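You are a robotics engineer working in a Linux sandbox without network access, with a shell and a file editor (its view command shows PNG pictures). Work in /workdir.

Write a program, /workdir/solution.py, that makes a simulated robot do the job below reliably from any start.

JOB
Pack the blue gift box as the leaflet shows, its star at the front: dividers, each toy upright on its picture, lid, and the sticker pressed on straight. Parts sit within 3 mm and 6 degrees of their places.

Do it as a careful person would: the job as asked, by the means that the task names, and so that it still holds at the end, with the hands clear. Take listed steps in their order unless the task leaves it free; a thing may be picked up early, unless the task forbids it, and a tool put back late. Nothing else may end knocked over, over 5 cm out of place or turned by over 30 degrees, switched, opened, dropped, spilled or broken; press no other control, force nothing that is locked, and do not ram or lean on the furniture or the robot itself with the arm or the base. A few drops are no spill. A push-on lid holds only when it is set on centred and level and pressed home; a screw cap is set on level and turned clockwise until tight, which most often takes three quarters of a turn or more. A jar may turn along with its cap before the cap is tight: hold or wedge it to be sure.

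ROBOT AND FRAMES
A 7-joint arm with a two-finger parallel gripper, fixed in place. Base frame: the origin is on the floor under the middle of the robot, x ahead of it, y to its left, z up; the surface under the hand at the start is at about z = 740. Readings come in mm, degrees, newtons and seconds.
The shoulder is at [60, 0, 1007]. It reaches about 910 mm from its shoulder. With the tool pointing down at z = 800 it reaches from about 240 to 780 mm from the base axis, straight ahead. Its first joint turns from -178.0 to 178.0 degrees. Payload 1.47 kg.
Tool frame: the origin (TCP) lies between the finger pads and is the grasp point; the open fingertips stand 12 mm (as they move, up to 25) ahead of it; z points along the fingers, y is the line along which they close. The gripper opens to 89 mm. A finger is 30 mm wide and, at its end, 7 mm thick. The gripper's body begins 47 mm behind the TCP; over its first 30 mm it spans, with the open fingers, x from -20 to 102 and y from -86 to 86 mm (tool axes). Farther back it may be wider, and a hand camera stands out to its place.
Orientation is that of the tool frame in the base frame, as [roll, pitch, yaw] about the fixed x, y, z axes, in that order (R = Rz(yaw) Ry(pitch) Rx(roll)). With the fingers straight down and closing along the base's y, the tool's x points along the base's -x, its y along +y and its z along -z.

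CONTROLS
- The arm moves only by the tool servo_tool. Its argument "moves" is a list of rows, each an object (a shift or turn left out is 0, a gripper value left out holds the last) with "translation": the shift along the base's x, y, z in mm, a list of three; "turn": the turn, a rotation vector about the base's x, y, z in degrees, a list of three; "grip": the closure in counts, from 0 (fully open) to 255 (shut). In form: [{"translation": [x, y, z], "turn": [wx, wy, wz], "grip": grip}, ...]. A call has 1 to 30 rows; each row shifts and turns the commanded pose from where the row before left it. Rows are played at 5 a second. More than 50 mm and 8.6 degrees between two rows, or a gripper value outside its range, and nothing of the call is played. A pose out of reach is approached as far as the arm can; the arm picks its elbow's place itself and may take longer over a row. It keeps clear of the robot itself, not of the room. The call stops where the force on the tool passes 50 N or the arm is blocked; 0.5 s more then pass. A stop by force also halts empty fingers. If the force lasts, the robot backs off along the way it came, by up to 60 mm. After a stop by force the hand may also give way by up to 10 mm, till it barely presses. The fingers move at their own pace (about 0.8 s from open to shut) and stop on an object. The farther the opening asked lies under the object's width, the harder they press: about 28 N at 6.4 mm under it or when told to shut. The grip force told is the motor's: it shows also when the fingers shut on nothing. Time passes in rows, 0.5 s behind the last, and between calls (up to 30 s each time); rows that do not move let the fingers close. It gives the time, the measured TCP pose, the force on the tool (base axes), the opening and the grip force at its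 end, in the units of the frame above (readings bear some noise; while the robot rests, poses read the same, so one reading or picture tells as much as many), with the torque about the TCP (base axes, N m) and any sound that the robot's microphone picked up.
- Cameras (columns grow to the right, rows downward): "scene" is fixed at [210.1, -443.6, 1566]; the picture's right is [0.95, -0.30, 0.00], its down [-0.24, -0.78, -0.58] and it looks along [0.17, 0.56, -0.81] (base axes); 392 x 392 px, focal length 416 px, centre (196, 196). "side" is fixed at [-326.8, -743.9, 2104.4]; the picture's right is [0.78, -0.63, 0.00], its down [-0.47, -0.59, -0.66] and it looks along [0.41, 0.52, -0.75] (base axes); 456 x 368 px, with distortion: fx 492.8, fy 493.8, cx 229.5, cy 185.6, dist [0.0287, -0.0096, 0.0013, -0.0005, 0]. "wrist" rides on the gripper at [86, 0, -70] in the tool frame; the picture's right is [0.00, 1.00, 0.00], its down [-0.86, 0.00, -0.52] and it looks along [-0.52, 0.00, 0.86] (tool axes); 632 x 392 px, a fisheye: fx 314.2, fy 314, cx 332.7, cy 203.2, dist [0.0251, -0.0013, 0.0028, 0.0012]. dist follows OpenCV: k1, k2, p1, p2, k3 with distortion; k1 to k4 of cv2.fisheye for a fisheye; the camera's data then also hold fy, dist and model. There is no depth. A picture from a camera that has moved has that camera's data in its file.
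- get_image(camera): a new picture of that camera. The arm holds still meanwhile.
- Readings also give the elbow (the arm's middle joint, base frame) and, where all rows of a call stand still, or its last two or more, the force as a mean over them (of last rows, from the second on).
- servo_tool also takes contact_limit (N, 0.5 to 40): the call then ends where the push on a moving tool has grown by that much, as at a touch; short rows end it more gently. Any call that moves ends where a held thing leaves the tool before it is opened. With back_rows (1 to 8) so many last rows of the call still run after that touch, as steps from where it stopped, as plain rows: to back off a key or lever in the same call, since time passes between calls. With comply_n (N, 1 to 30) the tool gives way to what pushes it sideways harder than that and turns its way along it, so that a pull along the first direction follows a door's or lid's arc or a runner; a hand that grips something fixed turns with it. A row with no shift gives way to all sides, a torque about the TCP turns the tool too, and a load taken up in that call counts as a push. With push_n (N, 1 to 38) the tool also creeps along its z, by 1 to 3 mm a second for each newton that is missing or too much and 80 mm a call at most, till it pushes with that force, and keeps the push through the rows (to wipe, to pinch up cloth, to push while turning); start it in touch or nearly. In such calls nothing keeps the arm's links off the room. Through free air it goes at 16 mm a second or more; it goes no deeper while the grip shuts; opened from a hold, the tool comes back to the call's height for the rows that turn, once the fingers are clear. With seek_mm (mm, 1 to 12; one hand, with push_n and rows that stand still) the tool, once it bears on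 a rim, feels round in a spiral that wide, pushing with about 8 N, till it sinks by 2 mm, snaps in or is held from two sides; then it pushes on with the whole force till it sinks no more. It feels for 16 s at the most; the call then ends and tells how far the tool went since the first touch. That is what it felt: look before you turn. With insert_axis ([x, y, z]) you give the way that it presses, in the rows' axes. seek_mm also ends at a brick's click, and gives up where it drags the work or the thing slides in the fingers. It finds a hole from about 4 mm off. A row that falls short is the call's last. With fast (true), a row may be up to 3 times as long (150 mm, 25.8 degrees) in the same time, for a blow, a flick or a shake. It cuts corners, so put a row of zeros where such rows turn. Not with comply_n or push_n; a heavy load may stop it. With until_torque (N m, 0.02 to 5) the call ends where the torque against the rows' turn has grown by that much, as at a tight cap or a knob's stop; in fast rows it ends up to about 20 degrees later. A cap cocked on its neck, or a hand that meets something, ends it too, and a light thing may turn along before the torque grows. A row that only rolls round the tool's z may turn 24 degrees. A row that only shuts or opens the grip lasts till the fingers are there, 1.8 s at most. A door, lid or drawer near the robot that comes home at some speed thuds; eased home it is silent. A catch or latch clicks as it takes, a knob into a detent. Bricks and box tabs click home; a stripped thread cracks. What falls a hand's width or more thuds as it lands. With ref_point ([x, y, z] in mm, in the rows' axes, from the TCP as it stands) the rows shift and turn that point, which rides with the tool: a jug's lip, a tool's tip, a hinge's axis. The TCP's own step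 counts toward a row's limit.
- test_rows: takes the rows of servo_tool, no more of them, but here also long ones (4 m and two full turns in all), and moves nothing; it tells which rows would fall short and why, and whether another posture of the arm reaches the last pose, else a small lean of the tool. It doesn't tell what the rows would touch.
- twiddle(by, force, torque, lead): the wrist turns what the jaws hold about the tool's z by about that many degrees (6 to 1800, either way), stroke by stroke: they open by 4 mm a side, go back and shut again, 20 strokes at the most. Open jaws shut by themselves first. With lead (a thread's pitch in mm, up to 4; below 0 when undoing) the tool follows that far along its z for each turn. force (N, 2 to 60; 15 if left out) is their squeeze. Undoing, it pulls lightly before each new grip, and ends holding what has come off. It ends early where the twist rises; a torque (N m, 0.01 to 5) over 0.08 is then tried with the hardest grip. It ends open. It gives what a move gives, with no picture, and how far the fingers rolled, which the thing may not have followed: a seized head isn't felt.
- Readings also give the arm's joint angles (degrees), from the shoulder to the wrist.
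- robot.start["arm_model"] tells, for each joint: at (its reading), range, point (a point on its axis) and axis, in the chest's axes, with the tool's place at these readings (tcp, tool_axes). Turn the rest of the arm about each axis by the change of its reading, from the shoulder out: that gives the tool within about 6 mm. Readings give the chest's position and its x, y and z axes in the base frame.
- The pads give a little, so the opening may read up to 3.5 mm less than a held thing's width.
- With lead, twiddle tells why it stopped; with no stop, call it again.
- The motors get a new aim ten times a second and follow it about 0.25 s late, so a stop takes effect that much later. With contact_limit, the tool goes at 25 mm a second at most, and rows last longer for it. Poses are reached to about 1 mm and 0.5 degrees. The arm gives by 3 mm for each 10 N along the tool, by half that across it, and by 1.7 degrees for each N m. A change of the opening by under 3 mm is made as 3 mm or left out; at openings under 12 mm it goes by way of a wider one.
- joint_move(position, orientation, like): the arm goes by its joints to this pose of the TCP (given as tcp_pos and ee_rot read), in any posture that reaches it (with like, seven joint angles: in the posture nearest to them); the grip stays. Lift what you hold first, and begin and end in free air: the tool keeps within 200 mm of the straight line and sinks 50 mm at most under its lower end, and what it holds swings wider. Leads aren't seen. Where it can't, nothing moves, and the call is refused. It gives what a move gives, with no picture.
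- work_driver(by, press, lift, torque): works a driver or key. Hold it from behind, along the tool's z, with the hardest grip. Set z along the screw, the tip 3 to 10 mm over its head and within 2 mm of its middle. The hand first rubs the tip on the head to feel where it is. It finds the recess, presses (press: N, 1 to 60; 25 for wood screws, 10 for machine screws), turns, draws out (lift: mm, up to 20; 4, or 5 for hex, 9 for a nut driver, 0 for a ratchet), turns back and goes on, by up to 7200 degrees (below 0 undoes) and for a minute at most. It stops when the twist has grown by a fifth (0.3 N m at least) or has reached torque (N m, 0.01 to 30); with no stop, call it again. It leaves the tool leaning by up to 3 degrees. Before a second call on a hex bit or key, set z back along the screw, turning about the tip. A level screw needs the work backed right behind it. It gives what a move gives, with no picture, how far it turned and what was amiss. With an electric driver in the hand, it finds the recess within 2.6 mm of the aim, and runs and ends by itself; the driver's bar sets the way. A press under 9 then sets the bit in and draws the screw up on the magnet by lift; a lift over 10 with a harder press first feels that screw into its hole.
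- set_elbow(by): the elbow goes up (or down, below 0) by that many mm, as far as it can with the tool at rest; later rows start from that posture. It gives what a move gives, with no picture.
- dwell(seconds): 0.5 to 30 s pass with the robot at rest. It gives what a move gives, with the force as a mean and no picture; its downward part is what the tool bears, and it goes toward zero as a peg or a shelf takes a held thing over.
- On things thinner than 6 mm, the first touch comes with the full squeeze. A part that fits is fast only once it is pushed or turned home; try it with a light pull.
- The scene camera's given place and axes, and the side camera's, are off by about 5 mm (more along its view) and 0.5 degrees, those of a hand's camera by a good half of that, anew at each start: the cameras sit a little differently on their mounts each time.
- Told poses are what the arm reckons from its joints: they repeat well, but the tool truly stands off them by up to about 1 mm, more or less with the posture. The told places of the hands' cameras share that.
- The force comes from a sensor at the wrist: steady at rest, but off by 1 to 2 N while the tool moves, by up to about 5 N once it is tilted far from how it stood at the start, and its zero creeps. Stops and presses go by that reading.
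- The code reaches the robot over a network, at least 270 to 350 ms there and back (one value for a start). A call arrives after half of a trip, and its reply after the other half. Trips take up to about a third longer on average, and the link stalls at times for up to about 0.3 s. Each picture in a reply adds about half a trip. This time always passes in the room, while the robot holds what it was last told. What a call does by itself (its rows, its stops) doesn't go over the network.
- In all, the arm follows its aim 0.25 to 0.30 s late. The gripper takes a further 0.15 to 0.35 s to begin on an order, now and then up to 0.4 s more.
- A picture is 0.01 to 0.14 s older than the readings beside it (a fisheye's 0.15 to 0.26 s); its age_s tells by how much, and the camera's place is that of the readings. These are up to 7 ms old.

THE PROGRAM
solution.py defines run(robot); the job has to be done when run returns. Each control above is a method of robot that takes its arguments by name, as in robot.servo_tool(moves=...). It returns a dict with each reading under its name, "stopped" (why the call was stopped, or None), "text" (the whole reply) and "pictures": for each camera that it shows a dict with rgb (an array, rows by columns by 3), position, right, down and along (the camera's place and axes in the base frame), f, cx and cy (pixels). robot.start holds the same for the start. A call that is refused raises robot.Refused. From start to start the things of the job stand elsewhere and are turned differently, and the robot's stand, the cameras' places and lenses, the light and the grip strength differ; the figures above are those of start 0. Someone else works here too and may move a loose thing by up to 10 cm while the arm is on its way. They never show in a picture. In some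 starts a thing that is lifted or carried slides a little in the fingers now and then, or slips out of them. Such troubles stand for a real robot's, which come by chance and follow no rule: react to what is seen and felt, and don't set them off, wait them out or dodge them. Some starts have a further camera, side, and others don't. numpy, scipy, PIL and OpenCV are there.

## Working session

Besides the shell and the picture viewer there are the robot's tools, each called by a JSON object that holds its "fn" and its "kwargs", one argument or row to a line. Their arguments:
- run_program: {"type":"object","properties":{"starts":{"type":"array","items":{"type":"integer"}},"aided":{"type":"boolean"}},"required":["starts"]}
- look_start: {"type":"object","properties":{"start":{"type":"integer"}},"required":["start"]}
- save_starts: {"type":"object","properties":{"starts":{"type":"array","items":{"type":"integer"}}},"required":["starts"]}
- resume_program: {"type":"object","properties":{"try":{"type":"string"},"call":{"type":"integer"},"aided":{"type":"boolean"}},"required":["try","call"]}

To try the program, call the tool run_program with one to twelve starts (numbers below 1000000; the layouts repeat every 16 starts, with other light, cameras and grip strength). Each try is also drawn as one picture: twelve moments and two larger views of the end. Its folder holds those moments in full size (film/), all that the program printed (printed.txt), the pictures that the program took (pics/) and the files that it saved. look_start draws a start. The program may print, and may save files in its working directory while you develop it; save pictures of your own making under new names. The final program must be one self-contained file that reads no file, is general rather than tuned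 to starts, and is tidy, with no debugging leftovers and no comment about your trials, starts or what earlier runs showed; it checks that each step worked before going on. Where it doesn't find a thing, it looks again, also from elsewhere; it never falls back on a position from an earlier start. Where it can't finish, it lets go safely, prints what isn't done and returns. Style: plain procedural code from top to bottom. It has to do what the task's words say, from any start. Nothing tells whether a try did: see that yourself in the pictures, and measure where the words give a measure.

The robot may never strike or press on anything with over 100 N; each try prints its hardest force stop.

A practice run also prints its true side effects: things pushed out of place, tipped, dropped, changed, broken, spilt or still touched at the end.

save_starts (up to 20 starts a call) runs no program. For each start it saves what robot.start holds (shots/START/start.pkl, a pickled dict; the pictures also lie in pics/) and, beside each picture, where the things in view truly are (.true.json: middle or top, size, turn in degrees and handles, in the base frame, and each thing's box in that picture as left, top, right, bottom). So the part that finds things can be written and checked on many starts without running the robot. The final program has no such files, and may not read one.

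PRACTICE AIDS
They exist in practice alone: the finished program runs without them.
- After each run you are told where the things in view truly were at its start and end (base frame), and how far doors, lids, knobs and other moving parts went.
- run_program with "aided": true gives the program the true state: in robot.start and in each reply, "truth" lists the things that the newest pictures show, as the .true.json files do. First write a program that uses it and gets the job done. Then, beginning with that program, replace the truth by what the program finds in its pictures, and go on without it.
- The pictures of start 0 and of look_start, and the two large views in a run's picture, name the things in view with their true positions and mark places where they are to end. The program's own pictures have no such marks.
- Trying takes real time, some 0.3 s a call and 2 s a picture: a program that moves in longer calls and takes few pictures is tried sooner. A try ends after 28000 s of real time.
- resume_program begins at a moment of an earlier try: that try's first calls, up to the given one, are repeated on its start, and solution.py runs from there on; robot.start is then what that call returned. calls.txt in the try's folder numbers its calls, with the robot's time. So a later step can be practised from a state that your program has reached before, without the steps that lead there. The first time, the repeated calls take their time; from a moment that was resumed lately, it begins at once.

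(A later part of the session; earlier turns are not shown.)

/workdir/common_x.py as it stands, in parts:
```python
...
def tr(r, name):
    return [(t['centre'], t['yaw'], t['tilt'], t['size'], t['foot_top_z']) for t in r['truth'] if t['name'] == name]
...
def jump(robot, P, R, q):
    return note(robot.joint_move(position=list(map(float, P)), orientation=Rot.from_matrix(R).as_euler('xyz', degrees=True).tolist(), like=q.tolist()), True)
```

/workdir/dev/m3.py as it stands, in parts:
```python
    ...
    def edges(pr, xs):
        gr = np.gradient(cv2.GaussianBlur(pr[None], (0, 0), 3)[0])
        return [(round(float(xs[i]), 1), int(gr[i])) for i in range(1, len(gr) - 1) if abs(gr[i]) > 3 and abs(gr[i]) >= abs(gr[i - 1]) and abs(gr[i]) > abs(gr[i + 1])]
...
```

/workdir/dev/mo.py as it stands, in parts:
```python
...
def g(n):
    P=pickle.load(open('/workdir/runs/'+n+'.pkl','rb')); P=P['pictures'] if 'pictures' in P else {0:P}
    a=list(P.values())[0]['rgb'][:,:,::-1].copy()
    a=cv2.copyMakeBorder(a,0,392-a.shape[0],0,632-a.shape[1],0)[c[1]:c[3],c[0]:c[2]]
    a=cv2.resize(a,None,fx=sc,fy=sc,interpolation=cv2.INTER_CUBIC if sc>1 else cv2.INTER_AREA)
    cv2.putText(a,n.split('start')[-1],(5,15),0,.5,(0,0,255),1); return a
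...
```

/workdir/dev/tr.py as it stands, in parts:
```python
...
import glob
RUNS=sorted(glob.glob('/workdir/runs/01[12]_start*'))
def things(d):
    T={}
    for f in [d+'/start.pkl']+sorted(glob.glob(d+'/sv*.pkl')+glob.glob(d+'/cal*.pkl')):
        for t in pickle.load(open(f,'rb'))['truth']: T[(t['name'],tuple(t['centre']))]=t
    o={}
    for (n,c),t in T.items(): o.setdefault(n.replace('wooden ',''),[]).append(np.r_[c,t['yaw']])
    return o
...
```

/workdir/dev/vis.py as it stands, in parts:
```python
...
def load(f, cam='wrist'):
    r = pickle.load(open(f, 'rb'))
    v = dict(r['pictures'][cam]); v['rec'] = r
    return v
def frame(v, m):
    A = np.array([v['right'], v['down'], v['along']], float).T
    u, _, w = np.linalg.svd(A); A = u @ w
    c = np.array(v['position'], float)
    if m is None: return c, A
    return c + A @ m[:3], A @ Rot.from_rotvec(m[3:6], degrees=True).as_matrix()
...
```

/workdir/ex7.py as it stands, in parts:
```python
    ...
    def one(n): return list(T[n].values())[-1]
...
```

View /workdir/v/t.png

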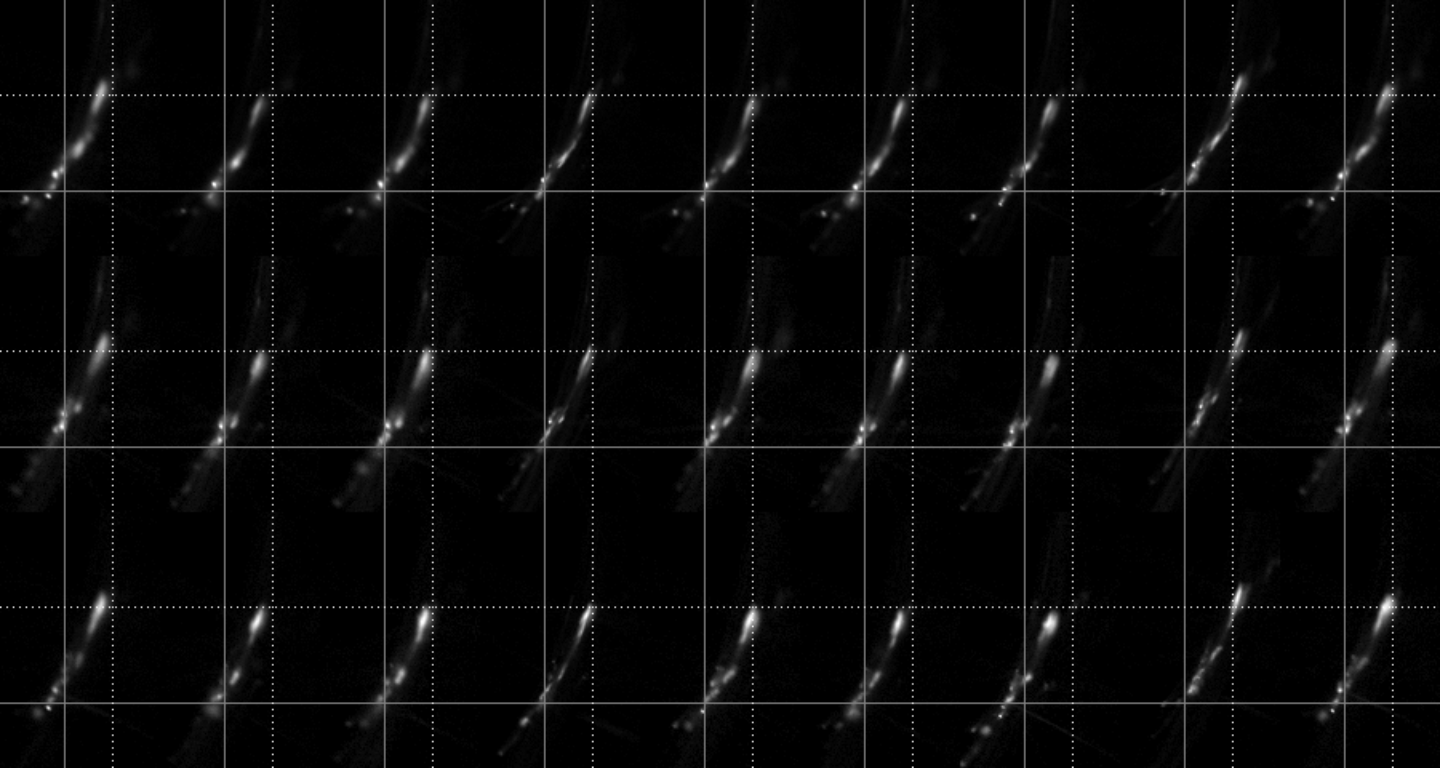

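```bash
mkdir -p /workdir/src; cd /workdir/src; cat > a_head.py <<'E'
"""Packs the blue gift box: dividers, nine toys, lid and sticker.

Everything is found with the wrist camera. Lengths are in mm and angles in degrees.
A pose is a pair (place, axes) in the base frame.
"""
import cv2
import numpy as np
from scipy.optimize import linear_sum_assignment
from scipy.spatial.transform import Rotation

UP = np.array([0.0, 0.0, 1.0])
CAMERA = np.array([86.0, 0.0, -70.0])

# Colour classes: log(R/G), log(G/B) and log brightness against the table, then their spreads.
COLOURS = {
    'wood': (0.12, 0.27, 0.0, 0.04, 0.06, 0.35),
    'white': (-0.01, 0.05, 0.3, 0.04, 0.07, 0.4),
    'dark': (-0.05, -0.05, -1.1, 0.08, 0.1, 0.4),
    'blue': (-0.3, -0.5, -0.4, 0.13, 0.15, 0.5),
    'yellow': (0.2, 1.1, 0.0, 0.07, 0.35, 0.45),
    'red': (1.1, 0.05, -0.4, 0.25, 0.12, 0.5),
    'green': (-0.8, 0.55, -0.4, 0.25, 0.15, 0.5),
    'teal': (-0.85, 0.0, -0.3, 0.3, 0.1, 0.5),
    'purple': (0.45, -0.6, -0.4, 0.12, 0.15, 0.5),
    'pink': (0.55, -0.25, 0.15, 0.15, 0.1, 0.4),
    'orange': (0.7, 0.8, 0.0, 0.13, 0.2, 0.4),
    'brown': (0.37, 0.35, -0.45, 0.09, 0.13, 0.4),
}
CLASS = {name: k for k, name in enumerate(COLOURS)}

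# Toys are turned shapes: (height, radius) along the outline and (upper height, colour) of the bands.
TOYS = {
    'skittle': ([(0, 11.8), (12, 15), (30, 8), (38, 7), (41, 8.2), (44, 8.7), (48, 7.8), (51, 5.4), (53, 1)],
                [(35, 'red'), (38, 'white'), (54, 'red')]),
    'tree': ([(0, 13.6), (6, 13.6), (6.1, 18), (20, 10.5), (21, 14.3), (34, 8.3), (36, 9), (44, 9), (53, 0.5)],
             [(6, 'brown'), (54, 'green')]),
    'rocket': ([(0, 17), (13, 11), (42, 11), (48, 7), (53, 1)],
               [(13, 'red'), (42, 'blue'), (54, 'white')]),
    'bell': ([(0, 18), (8, 13), (22, 11.5), (27, 6), (28, 5), (36, 6.3), (49, 6.3), (52, 4)],
             [(27, 'yellow'), (54, 'brown')]),
    'lighthouse': ([(0, 16), (35, 11), (35.1, 9), (45, 9), (45.1, 10), (53, 1)],
                   [(12, 'white'), (20, 'red'), (35, 'white'), (45, 'yellow'), (54, 'dark')]),
    'toadstool': ([(0, 13), (33, 8), (33.1, 16), (41, 16), (50, 9), (52, 1)],
                  [(33, 'white'), (54, 'orange')]),
    'drum': ([(0, 16), (5, 16), (5.1, 15), (41, 15), (41.1, 16), (45.6, 16), (45.7, 14), (46, 14)],
             [(5, 'yellow'), (41, 'purple'), (45.7, 'yellow'), (54, 'white')]),
    'cupcake': ([(0, 13), (20, 17), (20.1, 17.5), (30, 17.5), (31, 12), (42, 11), (43, 4), (47, 4.8), (52, 1)],
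                [(20, 'white'), (43, 'pink'), (54, 'red')]),
    'tower': ([(0, 15.5), (7, 15.5), (8, 12), (36, 12), (36.1, 14), (45, 14), (45.1, 11), (53, 0.5)],
              [(36, 'teal'), (45, 'white'), (54, 'teal')]),
}

W = {'table': 740.0, 'mount': np.zeros(6), 'wood': np.array([150.0, 132.0, 100.0])}
E
cat > b_vision.py <<'E'


# ---------------------------------------------------------------- geometry

def turn(vector):
    return Rotation.from_rotvec(vector, degrees=True).as_matrix()


def about_z(angle):
    return turn(angle * UP)


def unit(v):
    return v / np.linalg.norm(v, axis=-1, keepdims=True)


def wrap(angle):
    return (angle + 180) % 360 - 180


def heading(v):
    return np.degrees(np.arctan2(v[1], v[0]))


def tilt(pose):
    return np.degrees(np.arccos(np.clip(pose[1][2, 2], -1, 1)))


def upright(x, y, height, yaw=0.0):
    return np.array([x, y, W['table'] + height]), about_z(yaw)


def outward(pose, points):
    """Points of a pose's own frame, in the base frame."""
    return np.asarray(points, float) @ pose[1].T + pose[0]


def inward(pose, points):
    return (np.asarray(points, float) - pose[0]) @ pose[1]


def nudged(pose, change):
    """The pose after a shift and a turn in its own axes."""
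    return outward(pose, change[:3]), pose[1] @ turn(change[3:6])


def grid(xs, ys, zs=(0,)):
    return np.stack(np.meshgrid(xs, ys, zs, indexing='ij'), -1).reshape(-1, 3).astype(float)


def tip_reach(width):
    """How far the fingertips stand ahead of the TCP."""
    return np.interp(width, [0, 6, 11, 22, 33, 44, 67, 89], [24.4, 25.1, 25.4, 25.4, 24.9, 23.7, 19.6, 12.2])


# ---------------------------------------------------------------- pictures

def eye(view):
    return nudged(view['camera'], W['mount'])


def project(view, points):
    q = inward(eye(view), points)
    off = np.hypot(q[..., 0], q[..., 1]) + 1e-9
    angle = np.minimum(np.arctan2(off, q[..., 2]), 1.4)
    bent = angle * np.polyval(view['lens'], angle * angle)
    return q[..., :2] * (bent / off)[..., None] * view['focal'] + view['centre']


def sample(image, pixels):
    flat = pixels.reshape(-1, 2)
    padded = np.resize(flat, (len(flat) // 1024 + 1, 1024, 2)).astype(np.float32)
    values = cv2.remap(image, padded, None, cv2.INTER_LINEAR)
    return values.reshape((-1,) + image.shape[2:])[:len(flat)].reshape(pixels.shape[:-1] + image.shape[2:])


def features(rgb):
    logs = np.log(np.maximum(rgb, 0) + 10)
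    return np.stack([logs[..., 0] - logs[..., 1], logs[..., 1] - logs[..., 2], np.log(rgb.mean(-1) + 10)], -1)


def make_view(picture, tool, width):
    """A picture with its camera, a likelihood map for each colour class and a mask of what the fingers leave free."""
    axes = Rotation.from_matrix(np.array([picture['right'], picture['down'], picture['along']]).T).as_matrix()
    view = {'camera': (np.array(picture['position'], float), axes), 'tool': tool,
            'lens': np.append(np.array(picture['dist'][:4])[::-1], 1.0),
            'focal': np.array([picture['f'], picture['fy']]),
            'centre': np.array([picture['cx'], picture['cy']]) - 0.5}
    rgb = cv2.GaussianBlur(picture['rgb'].astype(np.float32), (0, 0), 0.6)
    raw = features(rgb)
    wood = (abs(raw[..., 0] - 0.13) < 0.11) & (abs(raw[..., 1] - 0.31) < 0.13) & (rgb[..., 1] > 55)
    if wood.mean() > 0.03:
        W['wood'] = np.median(rgb[wood], axis=0)
    view['rgb'] = rgb * (np.array([150, 132, 100]) / W['wood']).astype(np.float32)
    seen = features(view['rgb']) - np.float32([0, 0, np.log(137)])
    table = np.float32(list(COLOURS.values()))
    odds = np.array([(1 + (((seen - row[:3]) / row[3:]) ** 2).sum(-1) / 5) ** -4 / row[3:].prod() ** 0.5
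                     for row in table])
    free = np.ones(rgb.shape[:2], np.uint8)
    tip = tip_reach(width)
    for side in (-1, 1):
        for inner, outer, ahead in ((-0.5, 8.5, 0), (0, 14, 16), (0, 30, 36)):
            part = grid((-18, 17), side * (width / 2 + np.array([inner, outer])), (tip + 1 - ahead, -47))
            hull = cv2.convexHull(np.round(project(view, outward(tool, part))).astype(np.int32))
            cv2.fillConvexPoly(free, hull, 0)
    view['free'] = (free * (rgb.max(-1) > 4)).astype(np.float32)
    view['class'] = (odds / odds.sum(0) * view['free']).astype(np.float32)
    return view


# ---------------------------------------------------------------- fitting edges

def edge(start, end, out, colour, step=4.0):
    """Rows (point, tangent, outward direction, class) along a straight edge that has the colour inside."""
    start, end = np.array(start, float), np.array(end, float)
    count = max(3, int(np.linalg.norm(end - start) / step))
    points = start + (np.arange(count)[:, None] + 0.5) / count * (end - start)
    return np.hstack([points, np.tile([*unit(end - start), *out, CLASS[colour]], (count, 1))])


def block_outline(low, high, colour, camera, step=4.0):
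    """The outline of a block as it is seen from a camera place given in the block's frame."""
    ends, rows = np.array([low, high], float), []
    for along in range(3):
        a, b = (along + 1) % 3, (along + 2) % 3
        for i, j in ((0, 0), (0, 1), (1, 0), (1, 1)):
            corners = ends.copy()
            corners[:, a], corners[:, b] = ends[i, a], ends[j, b]
            out = np.zeros(3)
            out[a], out[b] = 2 * i - 1, 2 * j - 1
            facing = (camera - corners[0]) * out > 0
            if facing[a] != facing[b]:
                rows.append(edge(corners[0], corners[1], out, colour, step))
    return np.vstack(rows)


def find_edges(view, pose, rows, reach):
    """Seeks each edge point up to reach pixels across its edge. Gives those found and how many are in sight."""
    points = outward(pose, rows[:, :3])
    pixels = project(view, points)
    tangent = unit(project(view, points + 0.2 * rows[:, 3:6] @ pose[1].T) - pixels)
    normal = tangent[:, ::-1] * [1, -1]
    normal *= np.sign(((project(view, points + 0.2 * rows[:, 6:9] @ pose[1].T) - pixels) * normal).sum(1))[:, None]
    steps = np.arange(-reach - 2, reach + 2.1, 0.5)
    line = pixels[:, None] + steps[:, None] * normal[:, None]
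    inside = np.zeros(line.shape[:2])
    for k in np.unique(rows[:, 9]).astype(int):
        inside[rows[:, 9] == k] = sample(view['class'][k], line[rows[:, 9] == k])
    free = sample(view['free'], line) > 0.99
    drop = (inside[:, :-8] + inside[:, 1:-7] - inside[:, 7:-1] - inside[:, 8:]) / 2 * free[:, :-8] * free[:, 8:]
    best = (drop * (1 - 0.3 * (steps[4:-4] / reach) ** 2)).argmax(1)
    found = drop[np.arange(len(rows)), best] > 0.4
    offset = steps[4:-4][best]
    near = np.arange(-2.5, 2.6, 0.5)
    for _ in range(2):
        colours = sample(view['rgb'], pixels[:, None] + (offset[:, None] + near)[..., None] * normal[:, None])
        contrast = colours[:, :2].mean(1) - colours[:, -2:].mean(1)
        slope = np.maximum((-np.diff(colours, axis=1) * contrast[:, None]).sum(2), 0) ** 2 + 1e-9
        offset = offset + slope @ (near[1:] - 0.25) / slope.sum(1)
    in_sight = free[:, len(steps) // 2].sum()
    return rows[found, :3], (pixels + offset[:, None] * normal)[found], normal[found], in_sight


def robust_solve(residuals, x, spread, scale):
    """Gauss-Newton on pixel residuals that leaves outliers aside. spread is the prior; 0 fixes a value."""
    free = np.flatnonzero(spread)
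    x = x.copy()
    for _ in range(4):
        r = residuals(x)
        slope = np.array([(residuals(x + 0.05 * np.eye(len(x))[k]) - r) / 0.05 for k in free]).T
        weight = 1 / (1 + (r / scale) ** 2) ** 2
        normal = slope.T @ (slope * weight[:, None]) + np.diag(1 / spread[free] ** 2)
        x[free] -= np.linalg.solve(normal, slope.T @ (weight * r) + x[free] / spread[free] ** 2)
    return x, residuals(x), np.sqrt(np.diag(np.linalg.inv(normal)))


def fit_edges(views, model, pose, spread, reach=12):
    """Fits a pose to edges. model(camera place) gives them; spread has six more values to fit the camera's mount.

    Gives the pose, the share of the edges in sight that agree with it and how uncertain its fitted values are.
    """
    spread = np.array(spread, float)
    mount = W['mount'].copy()
    x = np.zeros(len(spread))

    def placed(values):
        if len(values) > 6:
            W['mount'] = mount + values[6:]
        return nudged(pose, values)

    def residuals(values):
        now = placed(values)
        return np.concatenate([((project(view, outward(now, points)) - pixels) * normals).sum(1)
                               for view, (points, pixels, normals, _) in zip(views, hits)])

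    for limit in (reach, reach, reach / 2, 3, 2):
        now = placed(x)
        hits = [find_edges(view, now, model(inward(now, eye(view)[0])), round(limit)) for view in views]
        x, errors, doubt = robust_solve(residuals, x, spread, limit / 2)
    return placed(x), (abs(errors) < 1.2).sum() / max(sum(hit[3] for hit in hits), 10), doubt


def box_edges(camera):
    return block_outline((-88, -79, 0), (88, 79, 62), 'blue', camera)


# ---------------------------------------------------------------- matching colours

def toy_marks(kind, pose, view, step=1.0):
    """The points of a toy that a view shows, in the toy's frame about its middle, and their classes."""
    outline, bands = np.array(TOYS[kind][0]), TOYS[kind][1]
    camera = inward(pose, eye(view)[0])
    across = np.linalg.svd(camera[None])[2]
    span = np.arange(-32, 32.1, step)
    screen = grid(span, span)[:, :2] @ across[1:]
    ray = screen[:, None] + np.arange(-33, 33, 0.6)[:, None] * unit(screen - camera)[:, None]
    radius = np.interp(ray[..., 2] + 26, outline[:, 0], outline[:, 1], left=-1, right=-1)
    inside = np.hypot(ray[..., 0], ray[..., 1]) < radius
    points = ray[np.arange(len(ray)), inside.argmax(1)][inside.any(1)]
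    band = np.searchsorted([top for top, _ in bands], points[:, 2] + 26)
    return points, np.array([CLASS[colour] for _, colour in bands])[band]
E
cd ../dev; cat > lib.py <<'E'
import glob,pickle,time,sys
for f in ('a_head','b_vision','c_find'):
    try: exec(compile(open(f'/workdir/src/{f}.py').read(),f,'exec'))
    except FileNotFoundError: pass
np.set_printoptions(precision=2, suppress=True, linewidth=200)
RUNS=sorted(glob.glob('/workdir/runs/01[12]_start*'))
def things(d):
    T={}
    for f in [d+'/start.pkl']+sorted(glob.glob(d+'/sv*.pkl')+glob.glob(d+'/cal*.pkl')):
        for t in pickle.load(open(f,'rb'))['truth']: T[(t['name'],tuple(t['centre']))]=t
    o={}
    for (n,c),t in T.items(): o.setdefault(n.replace('wooden ',''),[]).append(np.r_[c,t['yaw']])
    return o
def lv(f):
    r=pickle.load(open(f if f.endswith('pkl') else f+'.pkl','rb'))
    v=make_view(r['pictures']['wrist'],(r['p'],r['R']),r['width']); v['raw']=r['pictures']['wrist']['rgb']; v['rec']=r
    return v
def save(f, im): cv2.imwrite('/workdir/v/' + f + '.png', np.ascontiguousarray(im[:, :, ::-1]) if im.ndim == 3 else im)
PAL=np.array([(190,160,110),(255,255,255),(40,40,40),(40,70,200),(250,220,0),(220,20,20),(20,170,40),(0,170,170),(130,40,170),(255,130,200),(255,130,0),(120,70,30),(150,150,150),(230,230,170)],float)
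def paint(v): return np.clip(np.tensordot(v['class'],PAL[:len(v['class'])],(0,0)),0,255).astype(np.uint8)
def mont(O,nc,sc=1,name='t'):
    O=list(O)
    while len(O)%nc: O.append(O[0]*0)
    save(name,cv2.resize(np.vstack([np.hstack(O[i:i+nc]) for i in range(0,len(O),nc)]),None,fx=sc,fy=sc,interpolation=cv2.INTER_CUBIC if sc>1 else cv2.INTER_AREA))
E
cat > t1.py <<'E'
from lib import *
C={}
for d in RUNS:
    W['mount']=np.zeros(6); W['table']=740.
    b=things(d)['toy gift box'][0]; t=time.time()
    V=[lv(f'{d}/cal{k}') for k in range(6)]; t1=time.time()
    pose,q,db=fit_edges(V,box_edges,upright(b[0]+3,b[1]-3,0,b[3]+2),[10,10,5,0,0,5,4,4,4,.5,.5,.5],14)
    print(d[-2:],pose[0]-np.r_[b[:2],740],round(wrap(heading(pose[1][:,0])-b[3]),2),round(q,2),W['mount'],db[[0,2,4,6,7,9]],round(t1-t,1),round(time.time()-t1,1))
    print('     ',*[ (lambda p:inward(pose,p[0][0])[:2].round(1).tolist()+[round(float(p[1]),2)])(fit_edges([v],box_edges,pose,[10,10,0,0,0,5],4)) for v in V])
    C[d]=(W['mount'].copy(),pose)
pickle.dump(C,open('cal.pkl','wb'))
d=RUNS[6]; W['mount']=C[d][0]
mont([x for n in ('sv2','sv3','cal2','div0','st0') for v in [lv(f'{d}/{n}')] for x in (v['raw'],paint(v))],4,.65)
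E
python3 t1.py
```

```text
17 [-1.34 -0.87 -0.63] -0.46 0.91 [ 0.66 -0.51 -1.82 -0.13  0.09  0.14] [0.05 0.18 0.32 0.18 0.05 0.1 ] 0.8 0.1
      [0.1, 0.1, 0.94] [-0.3, -0.2, 0.99] [0.0, -0.1, 0.87] [0.1, 0.1, 0.99] [0.1, 0.3, 0.64] [0.1, 0.1, 0.99]
19 [ 0.26 -0.23 -0.01] -0.01 0.96 [-3.21  2.53  4.63 -0.02 -0.01  0.28] [0.05 0.17 0.28 0.16 0.06 0.09] 0.7 0.1
      [0.6, -0.2, 0.89] [0.1, 0.1, 1.0] [-0.2, -0.1, 0.95] [-0.1, 0.0, 1.0] [-0.1, 0.0, 0.99] [-0.0, 0.1, 1.0]
22 [-0.92  0.23 -0.34] 0.45 0.94 [ 2.59  0.54  0.07  0.05 -0.09 -0.32] [0.05 0.17 0.29 0.17 0.06 0.09] 0.7 0.1
      [-0.1, 0.0, 0.83] [-0.1, -0.1, 1.0] [0.0, -0.3, 0.86] [0.1, 0.0, 0.99] [0.1, 0.0, 0.99] [-0.1, 0.1, 0.99]
21 [-0.41 -0.34 -0.09] 0.04 0.97 [-1.28  0.56  2.27  0.27 -0.08  0.12] [0.05 0.17 0.3  0.16 0.06 0.09] 0.7 0.1
      [-0.0, -0.3, 0.98] [0.1, -0.2, 0.99] [-0.1, 0.1, 0.91] [-0.0, 0.1, 0.99] [-0.1, 0.0, 0.96] [0.3, 0.2, 0.99]
23 [0.1  0.75 0.87] -0.31 0.97 [ 1.23 -0.45  3.24  0.02 -0.34  0.25] [0.05 0.17 0.29 0.17 0.06 0.09] 0.7 0.1
      [-0.1, 0.5, 0.99] [0.0, 0.5, 0.99] [0.1, -0.1, 0.95] [0.0, -0.1, 1.0] [0.1, -0.3, 1.0] [-0.4, -0.2, 0.98]
24 [ 0.87 -0.74  0.26] -0.4 0.97 [ 2.41  2.52  0.76 -0.03  0.1   0.2 ] [0.04 0.17 0.28 0.16 0.06 0.09] 0.7 0.1
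      [0.3, 0.1, 0.85] [0.1, 0.1, 1.0] [-0.0, -0.1, 0.98] [-0.2, -0.1, 0.99] [-0.1, -0.1, 1.0] [-0.1, 0.1, 1.0]
25 [ 0.1  -0.33 -0.07] -0.21 0.97 [ 3.84 -0.77 -2.27 -0.08  0.03  0.44] [0.05 0.18 0.3  0.18 0.05 0.09] 0.7 0.1
      [0.1, -0.1, 0.97] [-0.0, -0.2, 0.98] [-0.0, -0.1, 0.96] [-0.1, 0.1, 0.99] [-0.1, 0.3, 0.99] [0.1, 0.1, 1.0]
31 [-0.98  0.14  0.05] -0.44 0.97 [ 1.75  1.45 -4.05 -0.15  0.14 -0.09] [0.05 0.17 0.29 0.17 0.06 0.09] 0.7 0.1
      [-0.2, 0.1, 0.9] [0.2, 0.1, 0.99] [-0.1, 0.1, 0.91] [0.1, -0.1, 1.0] [0.1, -0.1, 0.98] [-0.1, 0.0, 1.0]
33 [-0.07  0.15 -0.85] -0.79 0.96 [-0.74 -0.32  4.05  0.18 -0.1   0.4 ] [0.05 0.18 0.29 0.17 0.05 0.09] 0.7 0.1
      [0.2, -0.1, 0.92] [-0.0, -0.1, 0.99] [0.0, -0.1, 0.88] [-0.1, 0.0, 1.0] [0.1, 0.1, 0.98] [0.0, 0.1, 1.0]
```

View /workdir/v/t.png

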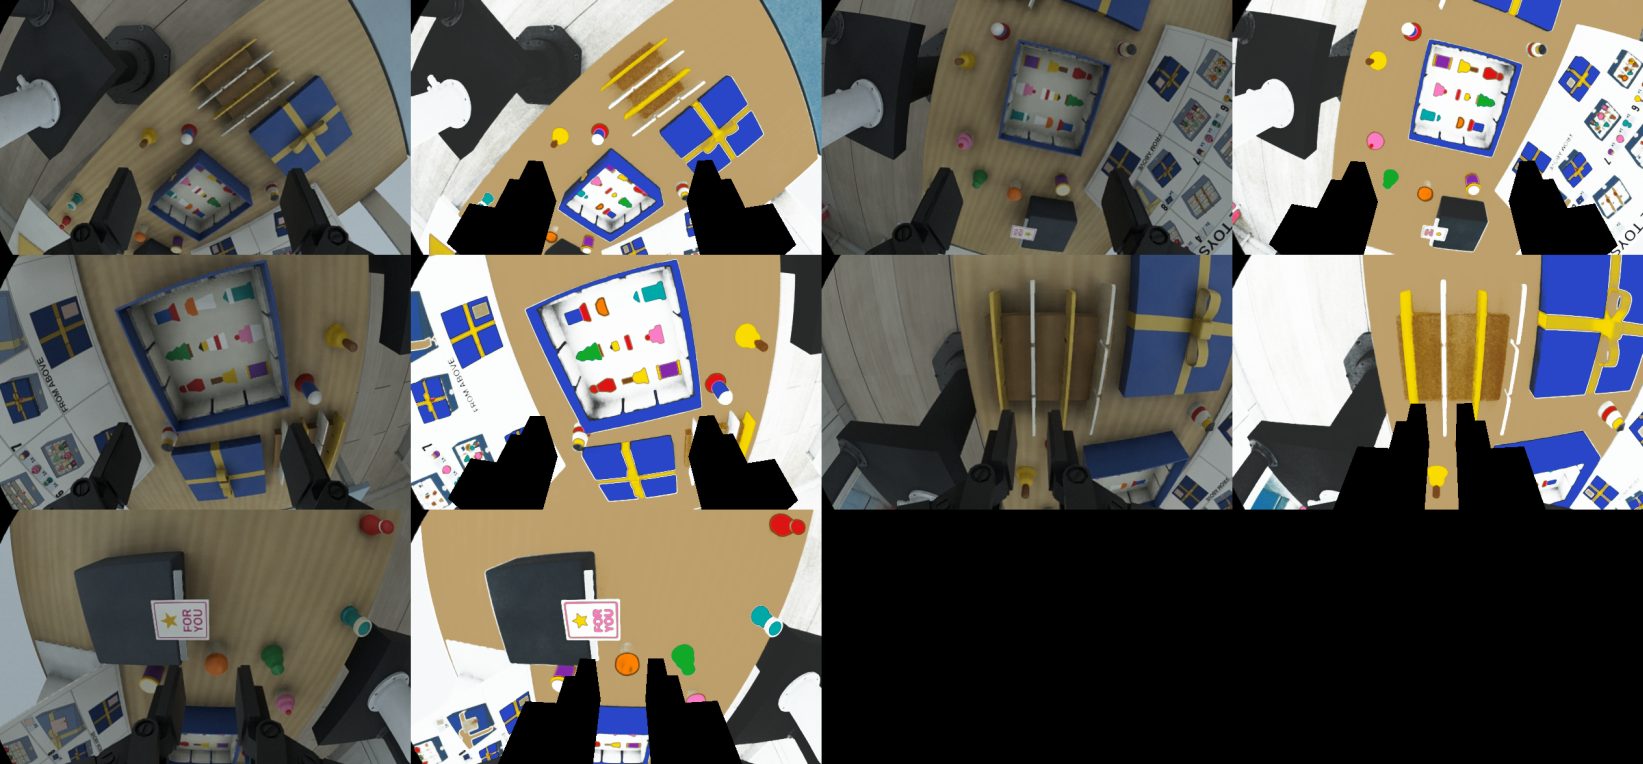

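```bash
cd /workdir/src; cat >> b_vision.py <<'E'


def match(view, points, classes):
    """For each set of points, how well their colours agree with the view (-1 to 1) and the share in sight."""
    pixels = project(view, points)
    free = sample(view['free'], pixels)
    gain = -free
    for k in np.unique(classes):
        gain[..., classes == k] += 2 * sample(view['class'][k], pixels[..., classes == k, :])
    return gain.mean(-1), free.mean(-1)


def fit_toy(kind, pose, view, spread, step=1.0):
    """Moves a toy, within the spread in its own axes, until it covers its colours. Gives the pose and the agreement."""
    spread = np.array(spread, float)
    moves = np.diag(np.where(np.arange(6) < 3, 1.0, 2.5))[spread > 0]
    pairs = [a + sign * b for k, a in enumerate(moves) for b in moves[:k] for sign in (-1, 1)]
    moves = np.vstack([np.zeros(6), moves, -moves] + pairs + [-pair for pair in pairs])
    camera, x = eye(view)[0], np.zeros(6)
    for size in (4, 2, 1, 0.5, 0.2):
        points, classes = toy_marks(kind, nudged(pose, x), view, step * (2 if size > 1 else 1))
        for _ in range(10):
            tries = x + size * moves
            poses = [nudged(pose, change) for change in tries]
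            gain, free = match(view, np.array([outward(one, points) for one in poses]), classes)
            area = np.array([((pose[0] - camera) ** 2).sum() / ((one[0] - camera) ** 2).sum() for one in poses])
            best = (gain * area - 0.01 * ((tries / np.maximum(spread, 1e-6)) ** 2).sum(1)).argmax()
            x = tries[best]
            if best == 0:
                break
    return nudged(pose, x), gain[best] / max(free[best], 0.6)
E
cd ../dev; cat > t2.py <<'E'
from lib import *
C=pickle.load(open('cal.pkl','rb')); F={}; E={}; O={}
for d in RUNS:
    W['mount']=C[d][0]; W['table']=C[d][1][0][2]; T=things(d); t=time.time()
    for n in TOYS:
        v=lv(f'{d}/{n}'); tr=[x for x in v['rec']['truth'] if x['name']=='wooden '+n][0]['centre']
        p,q=fit_toy(n,upright(tr[0]+4,tr[1]-3,26),v,[15,15,0,0,0,0])
        e=(p[0]-tr)@v['tool'][1]; E.setdefault(n,[]).append([e[0],e[1],q])
        P,c=toy_marks(n,p,v); f=features(sample(v['rgb'],project(v,outward(p,P))))-[0,0,np.log(137)]
        for k in np.unique(c): F.setdefault((list(COLOURS)[k],n),[]).append(f[c==k])
        if d in (RUNS[1],RUNS[2]):
            uv=project(v,outward(p,P)); u0=project(v,p[0]).astype(int)-[40,45]
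            a=cv2.resize(v['raw'][u0[1]:u0[1]+90,u0[0]:u0[0]+80],None,fx=2.2,fy=2.2,interpolation=cv2.INTER_CUBIC); b=a.copy()
            P,c=toy_marks(n,p,v,.5); uv=project(v,outward(p,P))
            for (x,y),k in zip(((uv-u0+.5)*2.2).astype(int),c): cv2.circle(b,(int(x),int(y)),1,PAL[k].tolist(),-1)
            O.setdefault(d,[]).append(np.vstack([a,b]))
print(time.time()-t)
for n in E: e=np.array(E[n]); print(n,e.mean(0),e.std(0),e[:,2].min().round(2))
for k in sorted(F):
    f=np.vstack(F[k]); q=np.percentile(f,[16,50,84],axis=0); print(k,q[1],(q[2]-q[0])/2)
mont([x for d in O for x in O[d]],9)
E
python3 t2.py
```

```text
1.6908223628997803
skittle [-0.01  0.14  0.74] [0.63 0.82 0.02] 0.71
tree [-0.3  -0.22  0.98] [0.56 0.5  0.01] 0.95
rocket [-0.08  0.16  0.69] [0.69 0.6  0.07] 0.53
bell [-0.36 -0.12  0.87] [0.56 0.55 0.01] 0.86
lighthouse [-0.23 -0.14  0.34] [0.58 0.58 0.12] 0.06
toadstool [-0.22  0.26  0.55] [0.72 0.64 0.05] 0.47
drum [-0.19  0.04  0.12] [0.68 0.56 0.05] 0.05
cupcake [-0.28 -0.06  0.7 ] [0.58 0.65 0.02] 0.66
tower [-0.18  0.2   0.73] [0.89 0.39 0.03] 0.68
('blue', 'rocket') [-0.13 -0.41 -0.34] [0.16 0.13 0.19]
('brown', 'bell') [ 0.31  0.34 -0.45] [0.04 0.17 0.17]
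('dark', 'lighthouse') [-0.02 -0.02 -0.74] [0.03 0.05 0.2 ]
('green', 'tree') [-0.62  0.5  -0.57] [0.13 0.05 0.21]
('orange', 'toadstool') [ 0.56  0.68 -0.1 ] [0.04 0.13 0.09]
('pink', 'cupcake') [ 0.46 -0.21  0.04] [0.05 0.05 0.15]
('purple', 'drum') [ 0.31 -0.34 -0.41] [0.04 0.23 0.15]
('red', 'cupcake') [ 0.92  0.   -0.35] [0.12 0.07 0.17]
('red', 'lighthouse') [ 0.57  0.17 -0.54] [0.28 0.06 0.25]
('red', 'rocket') [ 0.95  0.14 -0.61] [0.22 0.1  0.18]
('red', 'skittle') [ 0.96  0.15 -0.51] [0.17 0.09 0.19]
('teal', 'tower') [-0.67  0.02 -0.3 ] [0.24 0.05 0.24]
('white', 'cupcake') [ 0.19  0.13 -0.14] [0.08 0.07 0.08]
('white', 'drum') [0.02 0.11 0.38] [0.02 0.04 0.05]
('white', 'lighthouse') [0.05 0.08 0.01] [0.05 0.04 0.2 ]
('white', 'rocket') [-0.01  0.01  0.41] [0.01 0.02 0.1 ]
('white', 'skittle') [ 0.33  0.07 -0.07] [0.09 0.02 0.16]
('white', 'toadstool') [0.05 0.14 0.03] [0.03 0.02 0.13]
('white', 'tower') [0.02 0.11 0.25] [0.06 0.03 0.15]
('yellow', 'bell') [ 0.2   1.14 -0.19] [0.02 0.19 0.14]
('yellow', 'drum') [0.12 0.41 0.17] [0.09 0.34 0.26]
('yellow', 'lighthouse') [ 0.14  0.51 -0.15] [0.05 0.23 0.17]
```

View /workdir/v/t.png

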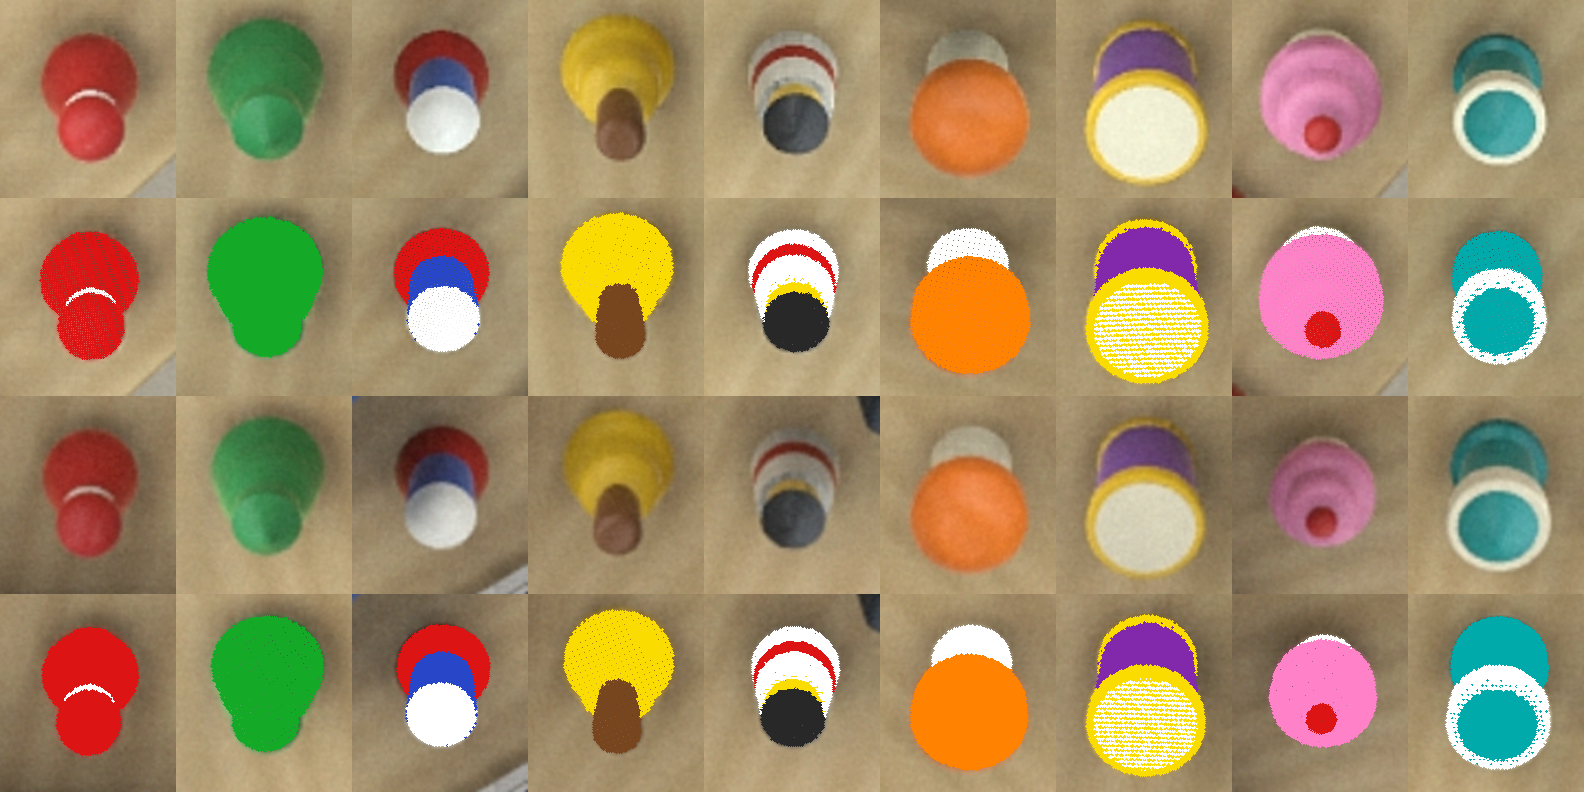

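```bash
cd /workdir/src; python3 - <<'E'
s=open('a_head.py').read()
a=s.index("    'wood': (0.12"); b=s.index("}\nCLASS")
s=s[:a]+"""    'wood': (0.12, 0.27, 0.0, 0.04, 0.06, 0.35),
    'white': (0.0, 0.07, 0.25, 0.04, 0.07, 0.4),
    'dark': (-0.05, -0.05, -1.05, 0.07, 0.09, 0.35),
    'blue': (-0.26, -0.5, -0.45, 0.13, 0.15, 0.5),
    'yellow': (0.19, 1.0, 0.0, 0.06, 0.35, 0.45),
    'red': (0.98, 0.12, -0.5, 0.25, 0.12, 0.5),
    'green': (-0.65, 0.5, -0.5, 0.2, 0.12, 0.5),
    'teal': (-0.7, 0.02, -0.3, 0.25, 0.09, 0.5),
    'purple': (0.32, -0.44, -0.45, 0.09, 0.14, 0.4),
    'pink': (0.46, -0.2, 0.05, 0.12, 0.08, 0.4),
    'orange': (0.58, 0.72, -0.1, 0.1, 0.18, 0.4),
    'brown': (0.31, 0.35, -0.55, 0.06, 0.12, 0.35),
"""+s[b:]
s=s.replace("(45.6, 16), (45.7, 14), (46, 14)]","(45.5, 16), (45.6, 14), (46.3, 14)]").replace("(45.7, 'yellow')","(45.6, 'yellow')")
s=s.replace("[(36, 'teal'), (45, 'white'), (54, 'teal')]","[(36, 'teal'), (45.1, 'white'), (54, 'teal')]")
s=s.replace("\nW = {","""DIVIDERS = {'long divider': (169, 'white'), 'short divider': (151, 'yellow')}
CELLS = [(x, y) for y in (49.5, 0, -49.5) for x in (55.5, 0, -55.5)]
STICKER_HEIGHT = 75.5

W = {""")
open('a_head.py','w').write(s)
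E
cat > c_find.py <<'E'


# ---------------------------------------------------------------- models

def lid_edges(camera):
    rows = [block_outline((-92, -83, 0), (92, 83, 22), 'blue', camera)]
    for a in (-1, 1):
        for b in (-1, 1):
            rows.append(edge((a * 8.25, b * 25, 22), (a * 8.25, b * 80, 22), (-a, 0, 0), 'blue'))
            rows.append(edge((a * 58, b * 8.25, 22), (a * 89, b * 8.25, 22), (0, -b, 0), 'blue'))
    rows = np.vstack(rows)
    return rows[(abs(rows[:, 0]) > 8) & (abs(rows[:, 1]) > 8)]


def divider_edges(kind):
    """The rim of a divider's top edge, about the middle of that edge."""
    length, colour = DIVIDERS[kind]
    end = length / 2 - 1.5
    rows = [edge((4 - end, 1.5 * side, 0), (end - 4, 1.5 * side, 0), (0, side, 0), colour) for side in (-1, 1)]
    rows += [edge((side * end, -0.7, 0), (side * end, 0.7, 0), (side, 0, 0), colour, 0.3) for side in (-1, 1)]
    return lambda camera: np.vstack(rows)


def sticker_edges(camera):
    rows = [edge((22 * a, low, 0), (22 * a, high, 0), (a, 0, 0), 'white', 2) for a in (-1, 1)
            for low, high in ((-27, -6), (7, 27))]
    return np.vstack(rows + [edge((-21, 28 * b, 0), (21, 28 * b, 0), (0, b, 0), 'white', 2) for b in (-1, 1)])


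def frame_marks(x, y):
    return np.vstack([grid(np.arange(-x, x, 3), (-y, y)), grid((-x, x), np.arange(-y, y, 3))])


def pattern(kind):
    """How a thing looks from above: a height, the span of yaws, and (marks, classes, weight) terms."""
    if kind == 'box':
        return 55, 180, [(frame_marks(86, 77), ['blue'], 0.6),
                         (grid(range(-60, 61, 6), range(-54, 55, 6)), ['white'], 0.5)]
    if kind == 'lid':
        cross = np.vstack([grid(range(-84, 85, 3), (-3, 3)), grid((-3, 3), range(-75, 76, 3))])
        quarters = grid(np.r_[-84:-17:6, 18:85:6], np.r_[-78:-17:6, 18:79:6])
        return 22, 180, [(quarters, ['blue'], 0.6), (cross, ['yellow'], 0.4), (frame_marks(102, 93), ['blue'], -0.4)]
    if kind == 'sticker':
        feeder = np.vstack([grid(range(-39, 40, 6), range(36, 80, 6)), grid((-39, -30, 30, 39), range(12, 36, 6))])
        return STICKER_HEIGHT, 360, [(frame_marks(18, 24), ['white', 'pink'], 0.4), (feeder, ['dark'], 0.4),
                                     (grid(range(-12, 13, 3), range(-21, -2, 3)), ['pink'], 0.6),
                                     (grid((-33, 33), range(-27, -8, 3)), ['white'], -0.3)]
    if kind in DIVIDERS:
        length, colour = DIVIDERS[kind]
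        xs = np.arange(6 - length / 2, length / 2 - 5, 3)
        return 41, 180, [(grid(xs, (0,)), [colour], 1.0), (grid(xs, (-12, 12)), ['white', 'blue', 'dark'], -1.0),
                         (grid(xs, (-6, 6)), [colour], -0.4),
                         (grid((-length / 2 - 8, length / 2 + 8), (0,)), [colour], -0.2)]
    colours = sorted({colour for _, colour in TOYS[kind][1]} - {'white', 'brown'})
    disc = grid(range(-12, 13, 3), range(-12, 13, 3))
    terms = [(disc, [colour], 1.0) for colour in colours] + [(frame_marks(33, 33), colours, -1.5)]
    return 25, 1, terms + [(frame_marks(33, 33), ['wood'], 0.2)]


# ---------------------------------------------------------------- searching

def clearness(view, points):
    """How well a view shows these points: near, steep and free of the fingers."""
    way = eye(view)[0] - points
    distance = np.linalg.norm(way, axis=-1)
    return sample(view['free'], project(view, points)) * (way[..., 2] / distance) ** 2 * (300 / distance) ** 2


def best_views(views, point, count):
    spots = point + grid((-25, 0, 25), (-25, 0, 25))
    return sorted(views, key=lambda view: -clearness(view, spots).min())[:count]


def scan(views, kind, count):
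    """The likeliest places of a thing on a plan of the table that is made from the views."""
    height, span, terms = pattern(kind)
    xs = np.arange(-840, 840, 3.0)
    plan = grid(xs + 60, xs, (W['table'] + height,)).reshape(len(xs), len(xs), 3)
    weights = [clearness(view, plan) ** 3 for view in views]
    pixels = [project(view, plan) for view in views]
    layers = [sum(w * sample(sum(view['class'][CLASS[name]] for name in names), at)
                  for view, w, at in zip(views, weights, pixels)) / (sum(weights) + 1e-4) for _, names, _ in terms]
    layers = [cv2.GaussianBlur(layer.astype(np.float32), (0, 0), 0.5) for layer in layers]
    best, yaws = np.full(plan.shape[:2], -1.0), np.zeros(plan.shape[:2])
    for yaw in np.arange(0, span, 2.5 if kind in DIVIDERS else 6):
        score = 0
        for (marks, _, weight), layer in zip(terms, layers):
            cells = np.round(marks @ about_z(yaw).T / 3).astype(int)[:, :2]
            half = abs(cells).max()
            kernel = np.zeros((2 * half + 1,) * 2, np.float32)
            np.add.at(kernel, tuple((cells + half).T), weight / len(marks))
            score = score + cv2.filter2D(layer, -1, kernel)
        yaws[score > best] = yaw
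        best = np.maximum(best, score)
    best[np.hypot(xs[:, None], xs) > 840] = -1
    found = []
    for _ in range(count):
        i, j = np.unravel_index(best.argmax(), best.shape)
        found.append(((plan[i, j].copy(), about_z(yaws[i, j])), best[i, j]))
        near = abs(inward(found[-1][0], plan))
        best[(near[..., 0] < (120 if kind in DIVIDERS else 27)) & (near[..., 1] < 27)] = -1
    return found
E
cd ../dev; cat > t3.py <<'E'
from lib import *
C=pickle.load(open('cal.pkl','rb'))
for d in RUNS:
    W['mount']=C[d][0]; W['table']=C[d][1][0][2]; T=things(d); t=time.time()
    V=[lv(f'{d}/sv{k}') for k in range(6)]; o=[]
    for k,n in [('box','toy gift box'),('lid','ribboned lid'),('sticker','gift sticker'),('long divider',)*2,('short divider',)*2]+[(n,n) for n in TOYS]:
        F=scan(V,k,4); s=k[:3]+':'
        for p,q in F:
            e=min(T[n],key=lambda a:np.hypot(*(p[0]-a[:3])[:2])); de=np.hypot(*(p[0]-e[:3])[:2])
            if de<20: s+=f'[{q*100:.0f} {de:.0f}'+(f' {wrap(2*(heading(p[1][:,0])-e[3]))/2:.0f}]' if k not in TOYS else ']')
            else:
                s+=f' {q*100:.0f}'
                if s.count('[')==len(T[n]): break
        o.append(s)
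    print(d[-2:],round(time.time()-t),' '.join(o))
E
python3 t3.py
```

```text
17 19 box:[82 1 -3] 61 lid:[88 1 -1] 50 sti:[93 1 3] 56 lon:[79 7 0][75 3 0] 22 sho:[76 7 0][75 4 0] 67 ski:[103 2] 51 tre:[116 1] 59 roc: 103 70 68 65 bel:[96 10] 59 lig: 101 96 59 52 toa:[97 8] 22 dru: 96[67 6] 59 cup:[113 2] 104 tow:[79 1] 66
19 19 box:[82 3 2] 67 lid:[63 5 87] 41 sti:[86 2 2] 64 lon:[74 1 -1][68 5 -1] 19 sho:[69 2 2][65 12 -1] 57 ski:[98 3] 64 tre:[115 3] 71 roc: 98[90 12] 79 bel:[91 7] 57 lig: 96 86 64 53 toa:[107 0] 23 dru: 91 57 54 48 cup:[113 2] 98 tow:[81 9] 54
22 19 box:[85 0 1] 65 lid:[71 4 -3] 42 sti:[89 4 -2] 67 lon:[78 6 1][70 6 1] 21 sho:[77 10 1][70 6 1] 63 ski:[105 3] 52 tre:[114 2] 58 roc: 105 88 88 87 bel:[95 6] 58 lig: 102 95 61 54 toa:[111 3] 23 dru: 95 58 56 53 cup:[113 3] 105 tow:[83 2] 57
21 19 box:[76 3 -3] 66 lid:[77 2 -1] 44 sti:[88 1 -1] 75 lon:[78 1 -0][77 3 -0] 21 sho:[72 1 -0][71 4 -0] 60 ski:[100 4] 60 tre:[116 6] 58 roc: 100 86 82 76 bel:[86 4] 77 lig: 98 86 76 63 toa:[105 2] 21 dru: 86 77 59 55 cup:[114 1] 102 tow:[79 6] 60
23 19 box:[81 2 -2] 62 lid:[78 1 1] 46 sti:[88 2 7] 55 lon:[74 5 1][71 3 1] 20 sho:[77 1 1][72 3 1] 60 ski:[101 1] 51 tre:[116 6] 59 roc: 101 85 77 72 bel:[94 10] 58 lig: 99 94 64 57 toa:[103 4] 22 dru: 94 52 52 51 cup:[114 2] 102 tow:[73 4] 60
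24 20 box:[82 3 0] 63 lid:[75 2 -4] 44 sti:[86 2 -5] 60 lon:[76 6 -0][71 4 -0] 21 sho:[71 2 -0][66 1 2] 59 ski:[106 3] 53 tre:[114 4] 59 roc: 106 93 84 79 bel:[91 10] 78 lig: 104 91 77 66 toa:[105 2] 24 dru: 91 78[60 6] 56 cup:[114 2] 107 tow:[80 5] 62
25 19 box:[88 1 0] 64 lid:[84 2 -2] 49 sti:[93 3 -2] 57 lon:[80 4 -2][71 2 1] 21 sho:[75 2 1][75 1 1] 54 ski:[105 4] 53 tre:[114 3] 59 roc: 105 76 71 66 bel:[97 12] 54 lig: 103 97 67[53 8] toa:[112 2] 27 dru: 97 59 54 52 cup:[113 2] 106 tow:[83 7] 59
31 19 box:[84 2 1] 66 lid:[80 2 -3] 47 sti:[87 1 -0] 56 lon:[75 2 0][73 4 0] 23 sho:[77 1 0][76 2 0] 67 ski:[101 1] 52 tre:[115 2] 59 roc: 101 78 68 64 bel:[99 10] 59 lig: 99 99 59 53 toa:[103 4] 21 dru: 99[69 8] 59 cup:[113 1] 102 tow:[83 7] 61
33 19 box:[80 2 -3] 61 lid:[85 2 -1] 48 sti:[90 1 3] 57 lon:[82 3 0][75 6 0] 22 sho:[77 3 0][75 1 0] 57 ski:[101 2] 48 tre:[115 1] 57 roc: 101 72 66 63 bel:[94 11] 70 lig: 99 94 70 53 toa:[99 6] 21 dru: 94 70[65 8] 51 cup:[112 2] 102 tow:[78 1] 63
```

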